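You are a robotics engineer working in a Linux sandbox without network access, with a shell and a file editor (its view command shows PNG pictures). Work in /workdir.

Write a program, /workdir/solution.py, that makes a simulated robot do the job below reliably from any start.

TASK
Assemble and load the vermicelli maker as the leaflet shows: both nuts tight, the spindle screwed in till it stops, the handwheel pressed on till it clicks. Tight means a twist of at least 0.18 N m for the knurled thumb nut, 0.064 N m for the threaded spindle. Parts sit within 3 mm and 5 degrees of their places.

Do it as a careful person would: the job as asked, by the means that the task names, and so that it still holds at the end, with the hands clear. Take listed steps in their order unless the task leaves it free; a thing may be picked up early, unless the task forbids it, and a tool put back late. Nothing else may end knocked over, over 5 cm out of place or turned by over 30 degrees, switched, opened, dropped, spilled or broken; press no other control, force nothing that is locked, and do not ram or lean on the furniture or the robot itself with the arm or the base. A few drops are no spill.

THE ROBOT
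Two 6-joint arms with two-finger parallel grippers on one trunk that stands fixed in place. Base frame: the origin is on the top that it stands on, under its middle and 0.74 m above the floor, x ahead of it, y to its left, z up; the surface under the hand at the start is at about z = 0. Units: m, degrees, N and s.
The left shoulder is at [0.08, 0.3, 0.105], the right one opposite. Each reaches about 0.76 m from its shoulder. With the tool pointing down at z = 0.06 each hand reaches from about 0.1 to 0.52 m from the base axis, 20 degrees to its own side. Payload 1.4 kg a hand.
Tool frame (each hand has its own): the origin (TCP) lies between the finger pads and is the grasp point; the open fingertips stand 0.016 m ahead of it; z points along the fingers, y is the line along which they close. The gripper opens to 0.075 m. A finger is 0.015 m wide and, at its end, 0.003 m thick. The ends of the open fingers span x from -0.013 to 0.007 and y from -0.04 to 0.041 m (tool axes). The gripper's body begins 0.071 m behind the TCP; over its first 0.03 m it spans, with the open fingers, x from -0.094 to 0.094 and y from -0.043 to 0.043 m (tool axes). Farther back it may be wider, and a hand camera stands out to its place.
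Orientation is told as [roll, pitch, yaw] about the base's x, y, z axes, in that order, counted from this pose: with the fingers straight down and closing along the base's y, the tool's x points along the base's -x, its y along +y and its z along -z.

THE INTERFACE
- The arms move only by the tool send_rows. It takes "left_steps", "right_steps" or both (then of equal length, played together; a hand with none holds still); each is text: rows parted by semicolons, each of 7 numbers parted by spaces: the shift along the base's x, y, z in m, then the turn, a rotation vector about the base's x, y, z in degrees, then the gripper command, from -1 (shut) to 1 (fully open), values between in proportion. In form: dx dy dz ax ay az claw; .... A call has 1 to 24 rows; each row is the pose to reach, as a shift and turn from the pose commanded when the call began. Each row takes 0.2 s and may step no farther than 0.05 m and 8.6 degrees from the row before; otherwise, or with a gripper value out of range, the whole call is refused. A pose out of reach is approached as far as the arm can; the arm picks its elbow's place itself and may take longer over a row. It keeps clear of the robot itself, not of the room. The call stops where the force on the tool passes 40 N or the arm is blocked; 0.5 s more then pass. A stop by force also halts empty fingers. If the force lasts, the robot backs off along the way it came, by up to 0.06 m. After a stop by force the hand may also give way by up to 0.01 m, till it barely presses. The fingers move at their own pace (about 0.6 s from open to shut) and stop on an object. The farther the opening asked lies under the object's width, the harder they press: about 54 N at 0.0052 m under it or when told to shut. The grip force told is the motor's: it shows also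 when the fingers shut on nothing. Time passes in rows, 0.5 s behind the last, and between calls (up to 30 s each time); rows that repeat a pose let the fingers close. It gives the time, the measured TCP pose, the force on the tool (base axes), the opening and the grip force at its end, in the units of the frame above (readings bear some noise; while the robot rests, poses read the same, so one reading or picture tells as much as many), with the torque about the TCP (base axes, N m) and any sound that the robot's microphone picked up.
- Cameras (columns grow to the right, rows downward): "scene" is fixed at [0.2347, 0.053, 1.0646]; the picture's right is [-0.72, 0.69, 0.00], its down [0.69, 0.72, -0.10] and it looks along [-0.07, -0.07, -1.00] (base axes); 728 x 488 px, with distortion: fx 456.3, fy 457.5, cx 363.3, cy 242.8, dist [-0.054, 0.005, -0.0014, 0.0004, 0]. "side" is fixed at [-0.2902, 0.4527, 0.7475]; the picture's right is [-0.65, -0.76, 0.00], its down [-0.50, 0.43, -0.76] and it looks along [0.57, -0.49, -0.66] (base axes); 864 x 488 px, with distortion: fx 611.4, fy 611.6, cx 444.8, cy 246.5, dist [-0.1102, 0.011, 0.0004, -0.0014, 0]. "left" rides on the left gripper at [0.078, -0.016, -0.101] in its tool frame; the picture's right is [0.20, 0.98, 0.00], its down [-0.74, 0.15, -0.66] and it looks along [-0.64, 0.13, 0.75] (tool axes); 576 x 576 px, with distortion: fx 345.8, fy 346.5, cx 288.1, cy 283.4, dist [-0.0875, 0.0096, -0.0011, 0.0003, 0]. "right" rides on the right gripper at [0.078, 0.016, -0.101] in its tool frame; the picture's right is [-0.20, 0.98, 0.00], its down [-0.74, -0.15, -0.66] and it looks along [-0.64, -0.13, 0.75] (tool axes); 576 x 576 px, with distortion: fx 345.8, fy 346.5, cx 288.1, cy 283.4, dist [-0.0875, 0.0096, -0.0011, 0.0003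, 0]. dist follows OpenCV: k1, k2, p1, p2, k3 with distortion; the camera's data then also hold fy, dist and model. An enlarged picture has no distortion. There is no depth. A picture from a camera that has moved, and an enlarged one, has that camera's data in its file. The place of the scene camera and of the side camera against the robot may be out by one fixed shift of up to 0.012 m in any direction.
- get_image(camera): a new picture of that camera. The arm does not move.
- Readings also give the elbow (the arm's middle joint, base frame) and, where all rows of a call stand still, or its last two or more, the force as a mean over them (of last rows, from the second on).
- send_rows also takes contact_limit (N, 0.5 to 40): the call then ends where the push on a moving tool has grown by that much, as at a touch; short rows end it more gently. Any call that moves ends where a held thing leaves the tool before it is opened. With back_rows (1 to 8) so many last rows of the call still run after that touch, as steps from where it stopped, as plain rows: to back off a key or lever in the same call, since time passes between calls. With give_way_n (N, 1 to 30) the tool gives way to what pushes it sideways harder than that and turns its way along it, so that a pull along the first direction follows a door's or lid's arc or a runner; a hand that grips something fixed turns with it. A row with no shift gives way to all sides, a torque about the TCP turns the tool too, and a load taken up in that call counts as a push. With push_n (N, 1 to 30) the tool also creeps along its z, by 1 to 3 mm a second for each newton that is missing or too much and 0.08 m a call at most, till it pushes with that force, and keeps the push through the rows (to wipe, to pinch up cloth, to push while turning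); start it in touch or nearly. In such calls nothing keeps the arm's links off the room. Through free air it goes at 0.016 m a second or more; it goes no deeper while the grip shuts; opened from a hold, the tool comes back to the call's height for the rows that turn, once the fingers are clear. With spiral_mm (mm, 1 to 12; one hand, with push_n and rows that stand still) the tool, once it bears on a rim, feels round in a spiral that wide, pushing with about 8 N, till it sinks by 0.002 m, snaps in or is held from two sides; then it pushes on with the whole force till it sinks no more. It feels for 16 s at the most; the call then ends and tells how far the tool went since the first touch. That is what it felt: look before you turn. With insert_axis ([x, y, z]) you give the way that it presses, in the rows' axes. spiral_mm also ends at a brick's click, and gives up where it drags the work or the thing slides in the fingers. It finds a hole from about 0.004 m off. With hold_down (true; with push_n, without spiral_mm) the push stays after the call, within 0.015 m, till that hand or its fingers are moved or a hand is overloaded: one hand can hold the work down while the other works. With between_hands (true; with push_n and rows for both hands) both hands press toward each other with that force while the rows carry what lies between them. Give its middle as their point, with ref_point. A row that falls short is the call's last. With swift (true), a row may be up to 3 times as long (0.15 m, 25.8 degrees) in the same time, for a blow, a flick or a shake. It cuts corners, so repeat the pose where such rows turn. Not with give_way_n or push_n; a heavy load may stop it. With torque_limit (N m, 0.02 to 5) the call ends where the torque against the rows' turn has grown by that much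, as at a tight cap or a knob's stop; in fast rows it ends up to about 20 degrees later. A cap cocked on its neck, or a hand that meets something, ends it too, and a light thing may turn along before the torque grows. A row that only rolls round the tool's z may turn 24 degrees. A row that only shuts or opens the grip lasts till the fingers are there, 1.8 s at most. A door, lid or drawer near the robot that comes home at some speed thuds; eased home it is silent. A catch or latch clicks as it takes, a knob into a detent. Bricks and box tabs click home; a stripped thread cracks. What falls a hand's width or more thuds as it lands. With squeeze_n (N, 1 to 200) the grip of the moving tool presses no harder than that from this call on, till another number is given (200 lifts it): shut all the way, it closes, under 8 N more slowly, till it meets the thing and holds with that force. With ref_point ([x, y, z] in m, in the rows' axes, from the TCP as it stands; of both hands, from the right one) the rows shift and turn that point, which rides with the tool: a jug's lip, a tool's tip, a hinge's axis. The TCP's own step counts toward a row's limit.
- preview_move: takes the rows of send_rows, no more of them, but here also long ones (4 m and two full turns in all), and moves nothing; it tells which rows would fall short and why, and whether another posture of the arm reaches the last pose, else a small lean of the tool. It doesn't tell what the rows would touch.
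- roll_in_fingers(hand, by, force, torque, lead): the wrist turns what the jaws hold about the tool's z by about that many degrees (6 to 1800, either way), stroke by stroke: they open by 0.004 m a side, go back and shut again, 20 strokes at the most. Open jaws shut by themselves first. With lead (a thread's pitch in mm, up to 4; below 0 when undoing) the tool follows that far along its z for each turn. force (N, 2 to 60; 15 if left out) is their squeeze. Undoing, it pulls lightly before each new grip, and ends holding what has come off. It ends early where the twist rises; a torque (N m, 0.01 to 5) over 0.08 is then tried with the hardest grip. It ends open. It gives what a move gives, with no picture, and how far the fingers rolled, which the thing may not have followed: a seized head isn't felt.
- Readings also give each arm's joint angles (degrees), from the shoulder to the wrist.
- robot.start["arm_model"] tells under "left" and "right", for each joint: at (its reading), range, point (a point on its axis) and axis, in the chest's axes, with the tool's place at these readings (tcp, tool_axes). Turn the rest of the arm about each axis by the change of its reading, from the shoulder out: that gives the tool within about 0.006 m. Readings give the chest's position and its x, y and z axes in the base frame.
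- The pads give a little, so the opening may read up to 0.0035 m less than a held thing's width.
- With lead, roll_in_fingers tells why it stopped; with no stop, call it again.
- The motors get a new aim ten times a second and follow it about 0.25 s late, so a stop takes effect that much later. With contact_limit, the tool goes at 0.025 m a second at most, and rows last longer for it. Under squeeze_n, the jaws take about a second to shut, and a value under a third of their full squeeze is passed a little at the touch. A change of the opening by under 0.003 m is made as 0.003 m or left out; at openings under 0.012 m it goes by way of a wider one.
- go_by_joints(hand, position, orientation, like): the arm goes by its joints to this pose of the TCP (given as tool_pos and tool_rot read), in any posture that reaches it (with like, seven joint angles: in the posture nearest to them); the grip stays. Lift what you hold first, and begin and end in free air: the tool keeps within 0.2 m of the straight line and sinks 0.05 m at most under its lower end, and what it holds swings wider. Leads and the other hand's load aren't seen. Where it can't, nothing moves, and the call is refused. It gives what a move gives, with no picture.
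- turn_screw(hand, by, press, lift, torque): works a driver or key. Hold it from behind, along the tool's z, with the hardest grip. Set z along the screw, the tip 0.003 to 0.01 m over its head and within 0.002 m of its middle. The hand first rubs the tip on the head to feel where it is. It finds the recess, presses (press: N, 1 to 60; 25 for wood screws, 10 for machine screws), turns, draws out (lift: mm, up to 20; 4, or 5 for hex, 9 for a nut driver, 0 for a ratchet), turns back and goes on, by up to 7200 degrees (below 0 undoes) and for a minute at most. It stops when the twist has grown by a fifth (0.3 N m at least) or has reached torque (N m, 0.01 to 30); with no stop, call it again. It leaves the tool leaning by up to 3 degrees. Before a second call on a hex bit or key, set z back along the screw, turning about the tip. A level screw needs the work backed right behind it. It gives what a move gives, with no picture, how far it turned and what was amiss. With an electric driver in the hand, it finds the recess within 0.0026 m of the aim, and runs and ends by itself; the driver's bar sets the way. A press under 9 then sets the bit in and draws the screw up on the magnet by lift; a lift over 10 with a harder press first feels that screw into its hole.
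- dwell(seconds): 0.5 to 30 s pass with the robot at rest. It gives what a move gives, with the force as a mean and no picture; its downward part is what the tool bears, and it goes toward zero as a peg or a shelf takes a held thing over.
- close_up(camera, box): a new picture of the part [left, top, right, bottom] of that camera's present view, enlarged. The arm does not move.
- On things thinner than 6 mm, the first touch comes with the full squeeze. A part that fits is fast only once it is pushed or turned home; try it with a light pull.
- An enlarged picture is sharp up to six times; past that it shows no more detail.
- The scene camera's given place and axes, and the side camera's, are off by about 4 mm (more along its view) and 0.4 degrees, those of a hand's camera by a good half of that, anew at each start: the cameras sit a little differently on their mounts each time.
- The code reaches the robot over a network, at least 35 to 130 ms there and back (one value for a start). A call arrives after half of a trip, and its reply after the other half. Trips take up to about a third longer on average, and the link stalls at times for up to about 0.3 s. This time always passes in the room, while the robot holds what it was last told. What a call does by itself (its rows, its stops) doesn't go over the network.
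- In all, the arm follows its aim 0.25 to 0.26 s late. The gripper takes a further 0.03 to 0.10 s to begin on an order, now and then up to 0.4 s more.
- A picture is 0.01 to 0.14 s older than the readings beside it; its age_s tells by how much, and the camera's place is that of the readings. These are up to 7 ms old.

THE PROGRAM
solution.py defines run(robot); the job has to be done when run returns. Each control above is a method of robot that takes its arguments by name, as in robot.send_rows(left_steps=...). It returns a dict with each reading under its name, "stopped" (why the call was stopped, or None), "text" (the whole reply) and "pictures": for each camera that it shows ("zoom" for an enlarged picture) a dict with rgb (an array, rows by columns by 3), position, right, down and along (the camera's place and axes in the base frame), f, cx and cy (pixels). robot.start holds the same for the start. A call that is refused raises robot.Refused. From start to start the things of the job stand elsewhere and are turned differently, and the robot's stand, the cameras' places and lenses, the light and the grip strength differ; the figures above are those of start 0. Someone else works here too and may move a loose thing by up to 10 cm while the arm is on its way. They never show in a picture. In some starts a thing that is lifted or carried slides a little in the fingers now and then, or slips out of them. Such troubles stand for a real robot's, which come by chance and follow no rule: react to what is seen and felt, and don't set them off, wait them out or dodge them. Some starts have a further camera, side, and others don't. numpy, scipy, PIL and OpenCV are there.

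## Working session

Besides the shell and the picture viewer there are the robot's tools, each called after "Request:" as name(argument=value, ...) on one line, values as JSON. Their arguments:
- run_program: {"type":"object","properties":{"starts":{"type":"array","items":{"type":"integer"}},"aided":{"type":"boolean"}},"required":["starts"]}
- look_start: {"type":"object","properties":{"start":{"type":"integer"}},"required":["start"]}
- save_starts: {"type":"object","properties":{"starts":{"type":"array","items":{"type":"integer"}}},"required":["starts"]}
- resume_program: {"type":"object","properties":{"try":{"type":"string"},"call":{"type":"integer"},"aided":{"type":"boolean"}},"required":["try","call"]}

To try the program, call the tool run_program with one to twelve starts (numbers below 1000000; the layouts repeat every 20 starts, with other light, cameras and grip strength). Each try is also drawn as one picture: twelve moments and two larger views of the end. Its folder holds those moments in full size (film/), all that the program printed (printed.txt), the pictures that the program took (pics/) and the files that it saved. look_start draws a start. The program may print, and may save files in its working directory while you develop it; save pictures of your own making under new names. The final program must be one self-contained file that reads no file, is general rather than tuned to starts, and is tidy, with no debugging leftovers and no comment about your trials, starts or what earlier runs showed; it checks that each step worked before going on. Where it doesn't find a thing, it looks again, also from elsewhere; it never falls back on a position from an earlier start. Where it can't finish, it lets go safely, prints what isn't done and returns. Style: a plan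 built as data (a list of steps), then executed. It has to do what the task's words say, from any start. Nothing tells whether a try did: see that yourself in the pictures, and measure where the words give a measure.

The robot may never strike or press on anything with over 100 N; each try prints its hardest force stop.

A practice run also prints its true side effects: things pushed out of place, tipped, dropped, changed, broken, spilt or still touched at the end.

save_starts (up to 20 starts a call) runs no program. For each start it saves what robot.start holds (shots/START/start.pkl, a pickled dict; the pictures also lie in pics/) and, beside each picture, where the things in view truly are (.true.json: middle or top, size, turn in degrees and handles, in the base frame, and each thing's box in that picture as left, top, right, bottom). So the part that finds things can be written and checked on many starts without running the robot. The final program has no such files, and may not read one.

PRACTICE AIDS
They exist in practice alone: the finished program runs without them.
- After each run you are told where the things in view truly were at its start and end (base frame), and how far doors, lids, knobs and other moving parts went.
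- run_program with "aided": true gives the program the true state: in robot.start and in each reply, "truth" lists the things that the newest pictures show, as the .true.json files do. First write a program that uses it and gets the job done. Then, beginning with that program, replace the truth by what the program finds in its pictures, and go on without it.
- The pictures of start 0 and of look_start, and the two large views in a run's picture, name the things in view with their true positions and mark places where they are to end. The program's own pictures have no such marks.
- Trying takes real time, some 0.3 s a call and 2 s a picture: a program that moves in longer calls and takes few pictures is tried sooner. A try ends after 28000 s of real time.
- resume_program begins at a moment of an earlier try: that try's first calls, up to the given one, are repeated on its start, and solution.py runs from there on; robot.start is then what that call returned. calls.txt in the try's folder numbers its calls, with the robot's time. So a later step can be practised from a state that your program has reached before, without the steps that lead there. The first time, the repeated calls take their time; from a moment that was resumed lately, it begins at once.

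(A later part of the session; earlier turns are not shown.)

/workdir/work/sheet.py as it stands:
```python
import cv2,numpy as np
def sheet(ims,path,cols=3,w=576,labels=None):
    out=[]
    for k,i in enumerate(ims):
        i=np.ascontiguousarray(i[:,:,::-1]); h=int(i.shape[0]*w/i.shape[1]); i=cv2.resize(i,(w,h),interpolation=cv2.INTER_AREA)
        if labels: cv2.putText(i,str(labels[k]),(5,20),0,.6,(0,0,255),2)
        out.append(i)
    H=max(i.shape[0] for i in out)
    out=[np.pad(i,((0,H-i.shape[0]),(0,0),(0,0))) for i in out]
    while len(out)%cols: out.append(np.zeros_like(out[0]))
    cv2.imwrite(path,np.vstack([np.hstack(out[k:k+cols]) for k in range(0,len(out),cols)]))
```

View /workdir/work/a.png

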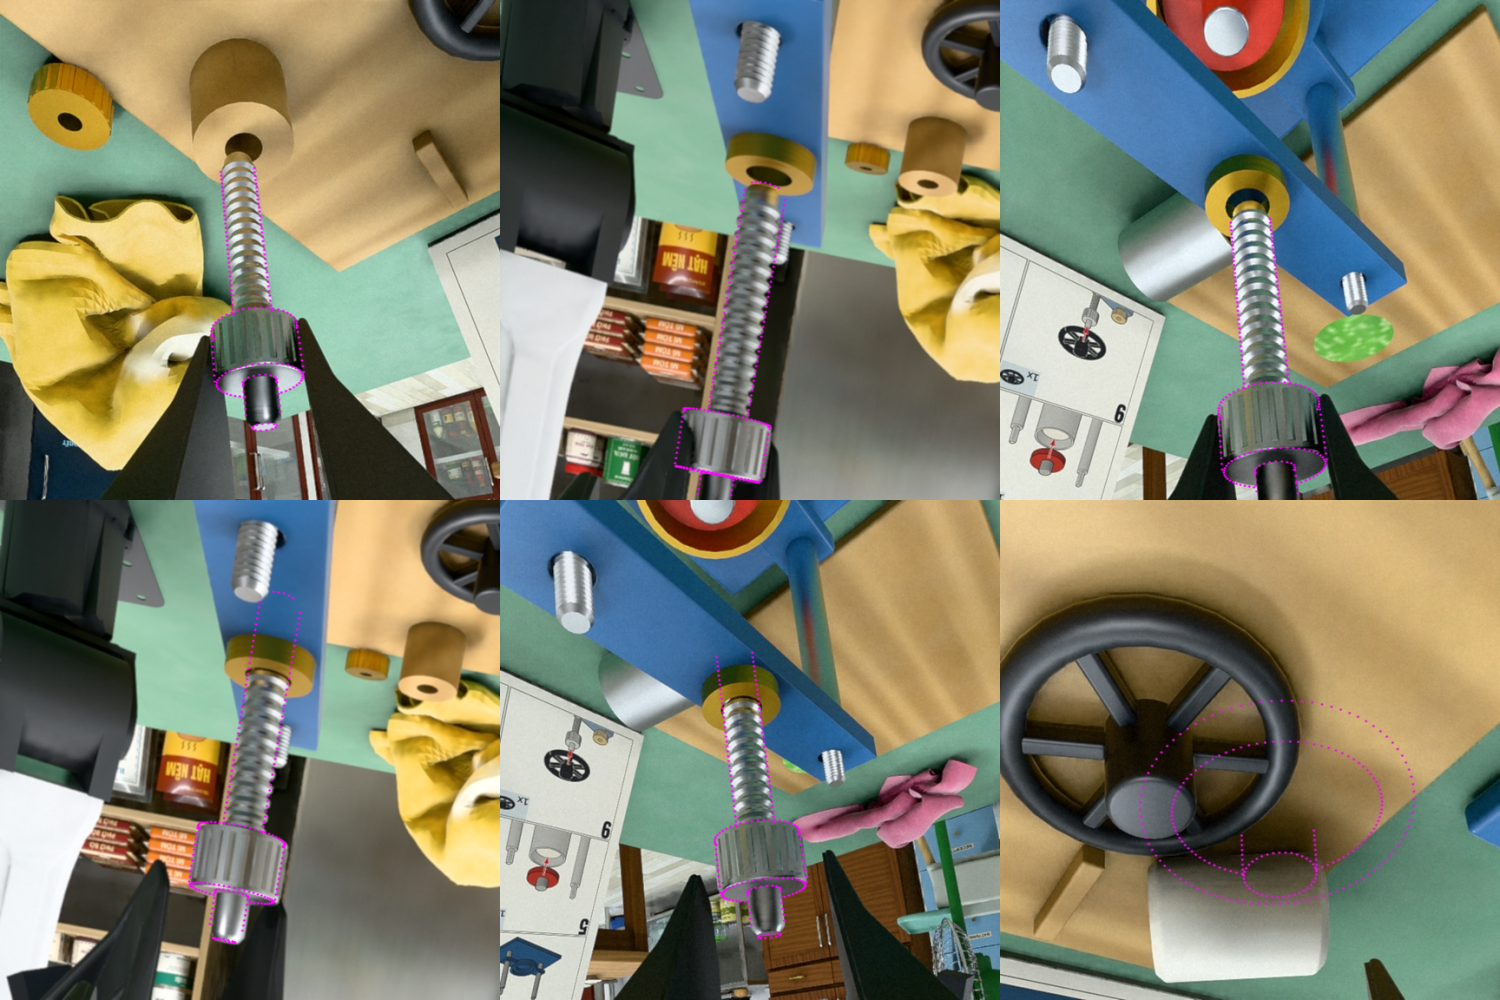

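```bash
cd /workdir/work && ls -la && wc -l p*.py m_*.py dev.py dbg.py main1.py
```

```text
total 33924
drwxr-xr-x 2 agent agent    4096 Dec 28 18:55 .
drwxr-xr-x 8 agent agent    4096 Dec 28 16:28 ..
-rw-r--r-- 1 agent agent 2261726 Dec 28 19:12 a.png
-rw-r--r-- 1 agent agent   22215 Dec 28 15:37 all.txt
-rw-r--r-- 1 agent agent 3192907 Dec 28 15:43 b.png
-rwxr-xr-x 1 agent agent     227 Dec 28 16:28 build.sh
-rw-r--r-- 1 agent agent 2845994 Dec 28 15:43 c.png
-rw-r--r-- 1 agent agent  163407 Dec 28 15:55 cal.pkl
-rw-r--r-- 1 agent agent 4111174 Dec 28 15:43 d.png
-rw-r--r-- 1 agent agent    1850 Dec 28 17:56 dbg.py
-rw-r--r-- 1 agent agent    3232 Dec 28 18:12 dev.py
-rw-r--r-- 1 agent agent 4468971 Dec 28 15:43 e.png
-rw-r--r-- 1 agent agent     232 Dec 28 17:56 ed.py
-rw-r--r-- 1 agent agent    1692 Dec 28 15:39 kin.py
-rw-r--r-- 1 agent agent 2274926 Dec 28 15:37 m0.png
-rw-r--r-- 1 agent agent 2261344 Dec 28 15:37 m12.png
-rw-r--r-- 1 agent agent 2264184 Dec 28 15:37 m16.png
-rw-r--r-- 1 agent agent 2187528 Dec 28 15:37 m4.png
-rw-r--r-- 1 agent agent 2398244 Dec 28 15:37 m8.png
-rw-r--r-- 1 agent agent     488 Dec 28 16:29 m_a.py
-rw-r--r-- 1 agent agent     680 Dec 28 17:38 m_b.py
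-rw-r--r-- 1 agent agent    2020 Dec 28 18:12 m_c.py
-rw-r--r-- 1 agent agent    1256 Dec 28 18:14 m_d.py
-rw-r--r-- 1 agent agent    2392 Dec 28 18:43 m_nut.py
-rw-r--r-- 1 agent agent    3154 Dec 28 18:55 m_sp.py
-rw-r--r-- 1 agent agent    1692 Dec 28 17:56 main1.py
-rw-r--r-- 1 agent agent    3368 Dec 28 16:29 mock.py
-rw-r--r-- 1 agent agent     796 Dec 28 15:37 mont.py
-rw-r--r-- 1 agent agent    2833 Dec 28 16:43 p1_geom.py
-rw-r--r-- 1 agent agent    7719 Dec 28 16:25 p2_shape.py
-rw-r--r-- 1 agent agent    4961 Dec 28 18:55 p3_parts.py
-rw-r--r-- 1 agent agent    9137 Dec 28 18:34 p4_view.py
-rw-r--r-- 1 agent agent    5440 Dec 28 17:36 p5_chain.py
-rw-r--r-- 1 agent agent   11393 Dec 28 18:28 p6_arm.py
-rw-r--r-- 1 agent agent    5252 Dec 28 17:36 p7_cell.py
-rw-r--r-- 1 agent agent    3773 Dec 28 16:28 p8_find.py
-rw-r--r-- 1 agent agent   17067 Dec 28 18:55 p9_job.py
-rw-r--r-- 1 agent agent    1969 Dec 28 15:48 probe2.py
-rw-r--r-- 1 agent agent    2696 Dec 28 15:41 probe_lib.py
-rw-r--r-- 1 agent agent     584 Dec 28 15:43 sheet.py
-rw-r--r-- 1 agent agent    1489 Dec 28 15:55 t_cal.py
-rw-r--r-- 1 agent agent     881 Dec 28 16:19 t_clear.py
-rw-r--r-- 1 agent agent    1422 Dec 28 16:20 t_err.py
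-rw-r--r-- 1 agent agent    1453 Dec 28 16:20 t_f.py
-rw-r--r-- 1 agent agent     346 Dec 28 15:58 t_g3.py
-rw-r--r-- 1 agent agent     518 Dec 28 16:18 t_g4.py
-rw-r--r-- 1 agent agent     531 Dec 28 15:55 t_grip.py
-rw-r--r-- 1 agent agent     892 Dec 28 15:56 t_grip2.py
-rw-r--r-- 1 agent agent    2682 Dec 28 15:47 t_parts.py
-rw-r--r-- 1 agent agent     271 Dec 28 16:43 t_self.py
-rw-r--r-- 1 agent agent     865 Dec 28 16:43 t_self2.py
-rw-r--r-- 1 agent agent    1014 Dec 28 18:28 t_self3.py
-rw-r--r-- 1 agent agent    1623 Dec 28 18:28 t_self4.py
-rw-r--r-- 1 agent agent    1903 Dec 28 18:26 t_self5.py
-rw-r--r-- 1 agent agent     774 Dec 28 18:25 t_self6.py
-rw-r--r-- 1 agent agent    1074 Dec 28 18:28 t_self7.py
-rw-r--r-- 1 agent agent    1329 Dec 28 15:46 t_stand.py
-rw-r--r-- 1 agent agent 3123416 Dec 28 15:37 z1.png
-rw-r--r-- 1 agent agent 2892448 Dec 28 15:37 z2.png
  106 p1_geom.py
  174 p2_shape.py
  110 p3_parts.py
  175 p4_view.py
  113 p5_chain.py
  218 p6_arm.py
  108 p7_cell.py
   63 p8_find.py
  332 p9_job.py
   29 probe2.py
   51 probe_lib.py
   11 m_a.py
   15 m_b.py
   37 m_c.py
   21 m_d.py
   34 m_nut.py
   47 m_sp.py
   68 dev.py
   27 dbg.py
   21 main1.py
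 1760 total
```

```bash
cd /workdir/work && cat p1_geom.py p2_shape.py p3_parts.py
```

```text
import functools
import itertools
from dataclasses import dataclass

import cv2
import numpy as np
from scipy.optimize import least_squares
from scipy.spatial import ConvexHull
from scipy.spatial.transform import Rotation

UP = np.array([0.0, 0.0, 1.0])
TOOL_DOWN = np.diag([-1.0, 1.0, -1.0])


# ---------------------------------------------------------------- poses

def unit(v):
    v = np.asarray(v, float)
    return v / max(np.linalg.norm(v), 1e-12)


def rot(vector):
    """Rotation matrix of a rotation vector in degrees."""
    return cv2.Rodrigues(np.radians(np.asarray(vector, float)))[0]


def rotvec(matrix):
    return Rotation.from_matrix(matrix[:3, :3]).as_rotvec(degrees=True)


def pose(position=(0, 0, 0), rotation=None):
    out = np.eye(4)
    out[:3, 3] = position
    if rotation is not None:
        out[:3, :3] = rotation
    return out


def inv(T):
    return pose(-T[:3, :3].T @ T[:3, 3], T[:3, :3].T)


def apply(T, points):
    return np.asarray(points, float) @ T[:3, :3].T + T[:3, 3]


def shifted(T, shift):
    return pose(T[:3, 3] + shift, T[:3, :3])


def turned(T, vector, about=None):
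    """T turned by a rotation vector (degrees, outer axes) about a point, by default its own origin."""
    about = T[:3, 3] if about is None else np.asarray(about, float)
    R = rot(vector)
    return pose(about + R @ (T[:3, 3] - about), R @ T[:3, :3])


def swing(a, b):
    """The shortest rotation vector (degrees) that takes direction a to direction b."""
    axis = np.cross(a, b)
    return unit(axis) * np.degrees(np.arctan2(np.linalg.norm(axis), np.dot(a, b)))


def angle(a, b):
    return np.degrees(np.arctan2(np.linalg.norm(np.cross(a, b)), np.dot(a, b)))


def upright(position, axis=UP):
    return pose(position, rot(swing(UP, unit(axis))))


def leaning(yaw, lean):
    """Tool axes: fingers down, then leaning forward by lean, then heading turned by yaw."""
    return rot([0, 0, yaw]) @ rot([0, -lean, 0]) @ TOOL_DOWN


def wrap(degrees, period=360.0):
    return (degrees + period / 2) % period - period / 2


def difference(a, b):
    """Shift (m) and turn (degrees) that lead from pose b to pose a."""
    return np.r_[a[:3, 3] - b[:3, 3], np.degrees(cv2.Rodrigues(a[:3, :3] @ b[:3, :3].T)[0].ravel())]


def between(a, b, share):
    step = difference(b, a) * share
    return turned(shifted(a, step[:3]), step[3:])


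def tilt(T):
    return angle(T[:3, 2], UP)


def heading(direction):
    return np.degrees(np.arctan2(direction[1], direction[0]))


def levelled(T, position):
    """T at another position, with its z axis swung upright."""
    return pose(position, rot(swing(T[:3, 2], UP)) @ T[:3, :3])


def from_segment(points, a, b):
    share = np.clip((points - a) @ (b - a) / np.dot(b - a, b - a), 0, 1)
    return np.linalg.norm(points - a - np.outer(share, b - a), axis=1)


# ---------------------------------------------------------------- shapes

FAR = 0.04


class Shape:
    """A thing as solids (which hide and collide) and the edges that a camera sees of it. Built in mm."""

    def __init__(self):
        self.tubes, self.hulls = [], []
        self.rings, self.limbs, self.lines, self.hoops = [], [], [], []
        self.low, self.high = np.full(3, np.inf), np.full(3, -np.inf)

    def cover(self, points):
        self.low = np.minimum(self.low, np.min(points, axis=0) / 1000)
        self.high = np.maximum(self.high, np.max(points, axis=0) / 1000)
        return self

    def ring(self, z, r, at=(0, 0)):
        self.rings.append(np.array([*at, z, r]) / 1000)
        return self

    def limb(self, z0, z1, r, at=(0, 0)):
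        self.limbs.append(np.array([*at, z0, z1, r]) / 1000)
        return self

    def line(self, a, b):
        self.lines.append(np.array([a, b]) / 1000)
        return self

    def hoop(self, z, radius, thickness):
        self.hoops.append(np.array([z, radius, thickness]) / 1000)
        return self.tube(z - 0.7 * thickness, z + 0.7 * thickness, radius + 0.7 * thickness, radius - 0.7 * thickness)

    def tube(self, z0, z1, outer, inner=0.0, at=(0, 0)):
        self.tubes.append(np.array([*at, z0, z1, outer, inner]) / 1000)
        return self.cover([(at[0] - outer, at[1] - outer, z0), (at[0] + outer, at[1] + outer, z1)])

    def round(self, z0, z1, outer, inner=0.0, at=(0, 0)):
        """A cylinder or tube with all its edges."""
        self.tube(z0, z1, outer, inner, at).limb(z0, z1, outer, at).ring(z0, outer, at).ring(z1, outer, at)
        return self.ring(z1, inner, at) if inner else self

    def hull(self, corners):
        self.hulls.append(np.unique(ConvexHull(np.array(corners) / 1000).equations.round(7), axis=0))
        return self.cover(corners)

    def block(self, low, high, edges=True):
        corners = box_corners(low, high)
        for a, b in itertools.combinations(corners, 2):
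            if edges and np.count_nonzero(a != b) == 1:
                self.line(a, b)
        return self.hull(corners)

    def edges(self, eye, step):
        """Points along the edges and outlines as seen from eye, and their directions (own frame)."""
        points, ways = [], []

        def straight(a, b):
            n = int(np.clip(np.linalg.norm(b - a) / step, 2, 60))
            points.append(a + np.outer((np.arange(n) + 0.5) / n, b - a))
            ways.append(np.tile(unit(b - a), (n, 1)))

        def circle(r):
            n = int(np.clip(2 * np.pi * r / step, 12, 96))
            t = np.arange(n) * 2 * np.pi / n
            return np.c_[np.cos(t), np.sin(t), 0 * t], np.c_[-np.sin(t), np.cos(t), 0 * t]

        for x, y, z, r in self.rings:
            out, along = circle(r)
            points.append([x, y, z] + r * out)
            ways.append(along)
        for x, y, z0, z1, r in self.limbs:
            distance = np.hypot(eye[0] - x, eye[1] - y)
            if distance > 1.15 * r:
                for side in (-1, 1):
                    t = np.arctan2(eye[1] - y, eye[0] - x) + side * np.arccos(r / distance)
                    foot = np.array([x + r * np.cos(t), y + r * np.sin(t), z0])
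                    straight(foot, foot + (z1 - z0) * UP)
        for z, radius, r in self.hoops:
            out, along = circle(radius)
            core = z * UP + radius * out
            a, b = np.sum((eye - core) * out, axis=1), eye[2] - z
            for side in (-1, 1):
                t = np.arctan2(b, a) + side * np.arccos(np.clip(r / np.hypot(a, b), 0, 1))
                points.append(core + r * (np.cos(t)[:, None] * out + np.sin(t)[:, None] * UP))
                ways.append(along)
        for a, b in self.lines:
            straight(a, b)
        return np.vstack(points), np.vstack(ways)

    def hides(self, points, eye, grow):
        """Which points the solids, grown by so much, hide from eye (own frame)."""
        ray = eye - points
        hidden = np.zeros(len(points), bool)
        dz = np.where(np.abs(ray[:, 2]) < 1e-9, 1e-9, ray[:, 2])
        for x, y, z0, z1, outer, inner in self.tubes:
            ta, tb = (z0 - grow - points[:, 2]) / dz, (z1 + grow - points[:, 2]) / dz
            t0, t1 = np.maximum(np.minimum(ta, tb), 0), np.minimum(np.maximum(ta, tb), 1)
            p, d = points[:, :2] - (x, y), ray[:, :2]
            nearest = np.clip(-np.sum(p * d, axis=1) / (np.sum(d * d, axis=1) + 1e-12), t0, t1)
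            r0, r1, least = (np.linalg.norm(p + t[:, None] * d, axis=1) for t in (t0, t1, nearest))
            hidden |= (t0 < t1) & (least < outer + grow) & (np.maximum(r0, r1) > (inner - grow if inner else -1))
        for planes in self.hulls:
            height = points @ planes[:, :3].T + planes[:, 3] - grow
            rate = ray @ planes[:, :3].T
            t = -height / np.where(np.abs(rate) < 1e-12, 1e-12, rate)
            t0 = np.where(rate <= -1e-12, t, 0).max(axis=1, initial=0)
            t1 = np.where(rate > -1e-12, t, 1).min(axis=1, initial=1)
            hidden |= t0 < t1
        return hidden

    def distance(self, points):
        """How far each point is from the solids (own frame; below zero inside, FAR at the most)."""
        result = np.full(len(points), FAR)
        near = np.all((points > self.low - FAR) & (points < self.high + FAR), axis=1)
        if not near.any():
            return result
        points, best = points[near], result[near]
        for x, y, z0, z1, outer, inner in self.tubes:
            r = np.hypot(points[:, 0] - x, points[:, 1] - y)
            dr = np.maximum(r - outer, inner - r if inner else -1.0)
            dz = np.maximum(z0 - points[:, 2], points[:, 2] - z1)
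            best = np.minimum(best, np.hypot(np.maximum(dr, 0), np.maximum(dz, 0)) + np.minimum(np.maximum(dr, dz), 0))
        for planes in self.hulls:
            best = np.minimum(best, (points @ planes[:, :3].T + planes[:, 3]).max(axis=1))
        result[near] = best
        return result


class Group:
    """Several placed shapes that act as one."""

    def __init__(self, members):
        self.members = [(shape, T, inv(T)) for shape, T in members]

    def edges(self, eye, step):
        found = [(*shape.edges(apply(back, eye), step), T) for shape, T, back in self.members]
        return np.vstack([apply(T, p) for p, _, T in found]), np.vstack([w @ T[:3, :3].T for _, w, T in found])

    def hides(self, points, eye, grow):
        hidden = np.zeros(len(points), bool)
        for shape, _, back in self.members:
            hidden |= shape.hides(apply(back, points), apply(back, eye), grow)
        return hidden

    def distance(self, points):
        best = np.full(len(points), FAR)
        for shape, _, back in self.members:
            best = np.minimum(best, shape.distance(apply(back, points)))
        return best


def box_corners(low, high):
    return np.array(list(itertools.product(*zip(low, high))), float)


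def corners_of(shape, T):
    return apply(T, box_corners(shape.low, shape.high))


def skin(pieces, spacing):
    """Points (m) spread over the faces of convex pieces (mm)."""
    points = []
    for corners in pieces:
        corners = np.array(corners, float)
        for a, b, c in corners[ConvexHull(corners).simplices]:
            n = int(max(np.linalg.norm(b - a), np.linalg.norm(c - a), np.linalg.norm(c - b)) / spacing) + 1
            i, j = np.array([(i, j) for i in range(n + 1) for j in range(n + 1 - i)]).T / n
            points.append(a + np.outer(i, b - a) + np.outer(j, c - a))
    points = np.vstack([np.array(corners, float) for corners in pieces] + points)
    return points[np.unique(np.rint(points / spacing), axis=0, return_index=True)[1]] / 1000


# ---------------------------------------------------------------- the gripper

FINGER = ([(5, 16, 3), (-7, 16, 3), (8, -14, 9), (-31, -14, 9)],
          [(8, -14, 9), (-31, -14, 9), (11, -54, 25), (11, -64, 25), (-57, -36, 19), (-57, -64, 25)],
          [(-57, -36, 19), (-57, -64, 25), (-75, -46, 23), (-94, -51, 25), (-94, -64, 25)])
PAD = np.array([-0.0015, 0.0, 0.009])
FULL_OPENING = 0.075


def hand_pieces(gap, mirror):
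    """Fingers (x, z and thickness at each corner), body, wrist and camera as convex pieces (mm, tool frame)."""
    fingers = [[(x, side * (gap / 2 + k * thick), z) for x, z, thick in piece for k in (0, 1)]
               for side in (-1, 1) for piece in FINGER]
    motor = [(-44 + 31 * np.cos(t), 31 * np.sin(t), z) for t in np.arange(8) * np.pi / 4 for z in (-84, -200)]
    stalk = [(x, mirror * y + dy, z + dz) for x, y, z in ((-16, 4, -114), (80, 16, -110)) for dy in (-5, 5) for dz in (-5, 5)]
    return fingers + [box_corners((-92, -43, -84), (6, 43, -62)), box_corners((-92, -16, -106), (-70, 16, -84)), motor,
                      stalk, box_corners((72, mirror * 18 - 14, -126), (100, mirror * 18 + 14, -96))]


@functools.lru_cache(None)
def hand_shape(gap, mirror, with_camera):
    shape = Shape()
    for piece in hand_pieces(gap, mirror)[:None if with_camera else -2]:
        shape.hull(piece)
    return shape


@functools.lru_cache(None)
def hand_skin(gap, mirror, spacing):
    return skin(hand_pieces(gap, mirror), spacing)


def fingertip_edges():
    """The outline of the open fingers as their own camera sees it."""
    shape = Shape()
    for side in (-1, 1):
        inner = [(7.0, 37.5, 16.3), (-5.6, 37.5, 16.0), (-29.7, 37.9, -14)]
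        outer = [(7.0, 39.7, 16.3), (7.0, 45.0, -12), (9.0, 51.7, -33)]
        for a, b in [inner[:2], inner[1:], outer[:2], outer[1:]]:
            shape.line(np.multiply(a, (1, side, 1)), np.multiply(b, (1, side, 1)))
    return shape


# ---------------------------------------------------------------- the things of the job (mm, origin under the middle)

POST = 58


def stand_shape():
    shape = Shape().block((-59.4, -84.4, 0), (59.4, 84.4, 12.5)).tube(40, 50, 35.9, 20.8).tube(50, 56, 35.9, 29)
    for z, r in ((56, 35.9), (56, 29), (50, 29), (50, 20.8), (40, 20.8), (40, 35.9)):
        shape.ring(z, r)
    for side in (-1, 1):
        at = (0, side * POST)
        shape.tube(12, 141, 7, at=at).limb(50, 141, 7, at).ring(141, 7, at)
        shape.tube(141, 162, 4, at=at).limb(141, 162, 4, at).ring(163, 3, at)
        shape.block((-13, min(side * 33, side * 72), 40), (13, max(side * 33, side * 72), 50), edges=False)
    return shape


SHAPES = {
    "stand": stand_shape(),
    "die": Shape().tube(0, 18, 28.5, 25.5).tube(0, 4, 28.2).limb(2, 18, 28.5)
                  .ring(18, 28.5).ring(18, 25.5).ring(4, 25.5).ring(0, 27.5),
    "barrel": Shape().round(0, 68, 25, 22.3).ring(0, 22.3),
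    "dough": Shape().tube(3, 55, 21).tube(0, 58, 18).limb(3, 55, 21).ring(58, 18).ring(0, 18).ring(55, 21).ring(3, 21),
    "piston": Shape().round(1.5, 9, 21.4).tube(0, 9, 19.9).ring(0, 19.9).round(9, 23, 7.5),
    "crossbar": Shape().block((-14, -75, 0), (14, 75, 10)).round(10, 16, 12.5, 6.5)
                       .ring(10, 4.8, (0, POST)).ring(10, 4.8, (0, -POST)),
    "nut": Shape().round(5, 16, 13.8, 4.2).round(0, 5, 9),
    "spindle": Shape().tube(0, 64, 5.9).limb(0, 64, 5.9).ring(0, 5.9).tube(64, 80, 12.5).limb(64, 80, 13).ring(64, 13)
                      .ring(80, 12.5).tube(80, 91, 4.9).limb(80, 91, 4.9).ring(80, 4.9).tube(91, 94, 3).ring(94, 3),
    "handwheel": Shape().hoop(5, 37, 4.75).tube(0, 26, 11.1).limb(10, 26, 11.1).ring(26, 10.9),
    "holder": Shape().round(0, 30, 17.8, 6.6),
    "board": Shape().block((-130, -112.5, 0), (130, 112.5, 8)),
}


@dataclass
class Grip:
    """How a part may be held: the lowest fingertip corner stands floor above its foot (m, degrees, N)."""
    floor: float
    width: float
    leans: tuple
    squeeze: float = 200.0
    sideways: tuple = (0.0,)
    spins: tuple = tuple(range(-180, 180, 15))
    turning: tuple = ()
    lift: float = 0.035

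    def tool(self, spin, lean, sideways):
        """The tool's pose in the part's frame."""
        R = leaning(spin, lean)
        position = R[:, 1] * sideways - R @ PAD
        position[2] = self.floor - min((R @ [x, 0, 0.016])[2] for x in (0.005, -0.007))
        return pose(position, R)


GRIPS = {
    "die": Grip(0.008, 0.003, (0, 5, 10), sideways=(-0.027, 0.027)),
    "barrel": Grip(0.044, 0.050, (10, 15, 20, 25)),
    "dough": Grip(0.038, 0.042, (10, 20, 30, 40), squeeze=4.0),
    "piston": Grip(0.011, 0.015, (10, 15, 20, 25, 30)),
    "crossbar": Grip(0.002, 0.028, (15, 20, 25, 30, 35), spins=(-90, 90)),
    "nut": Grip(0.0035, 0.028, (10, 15, 20, 25, 30), turning=(20, 25, 30, 35)),
    "spindle": Grip(0.0645, 0.026, (25, 30, 35, 40), turning=(30, 35, 40, 45), lift=0.045),
    "handwheel": Grip(0.011, 0.022, (25, 30, 35)),
}
```

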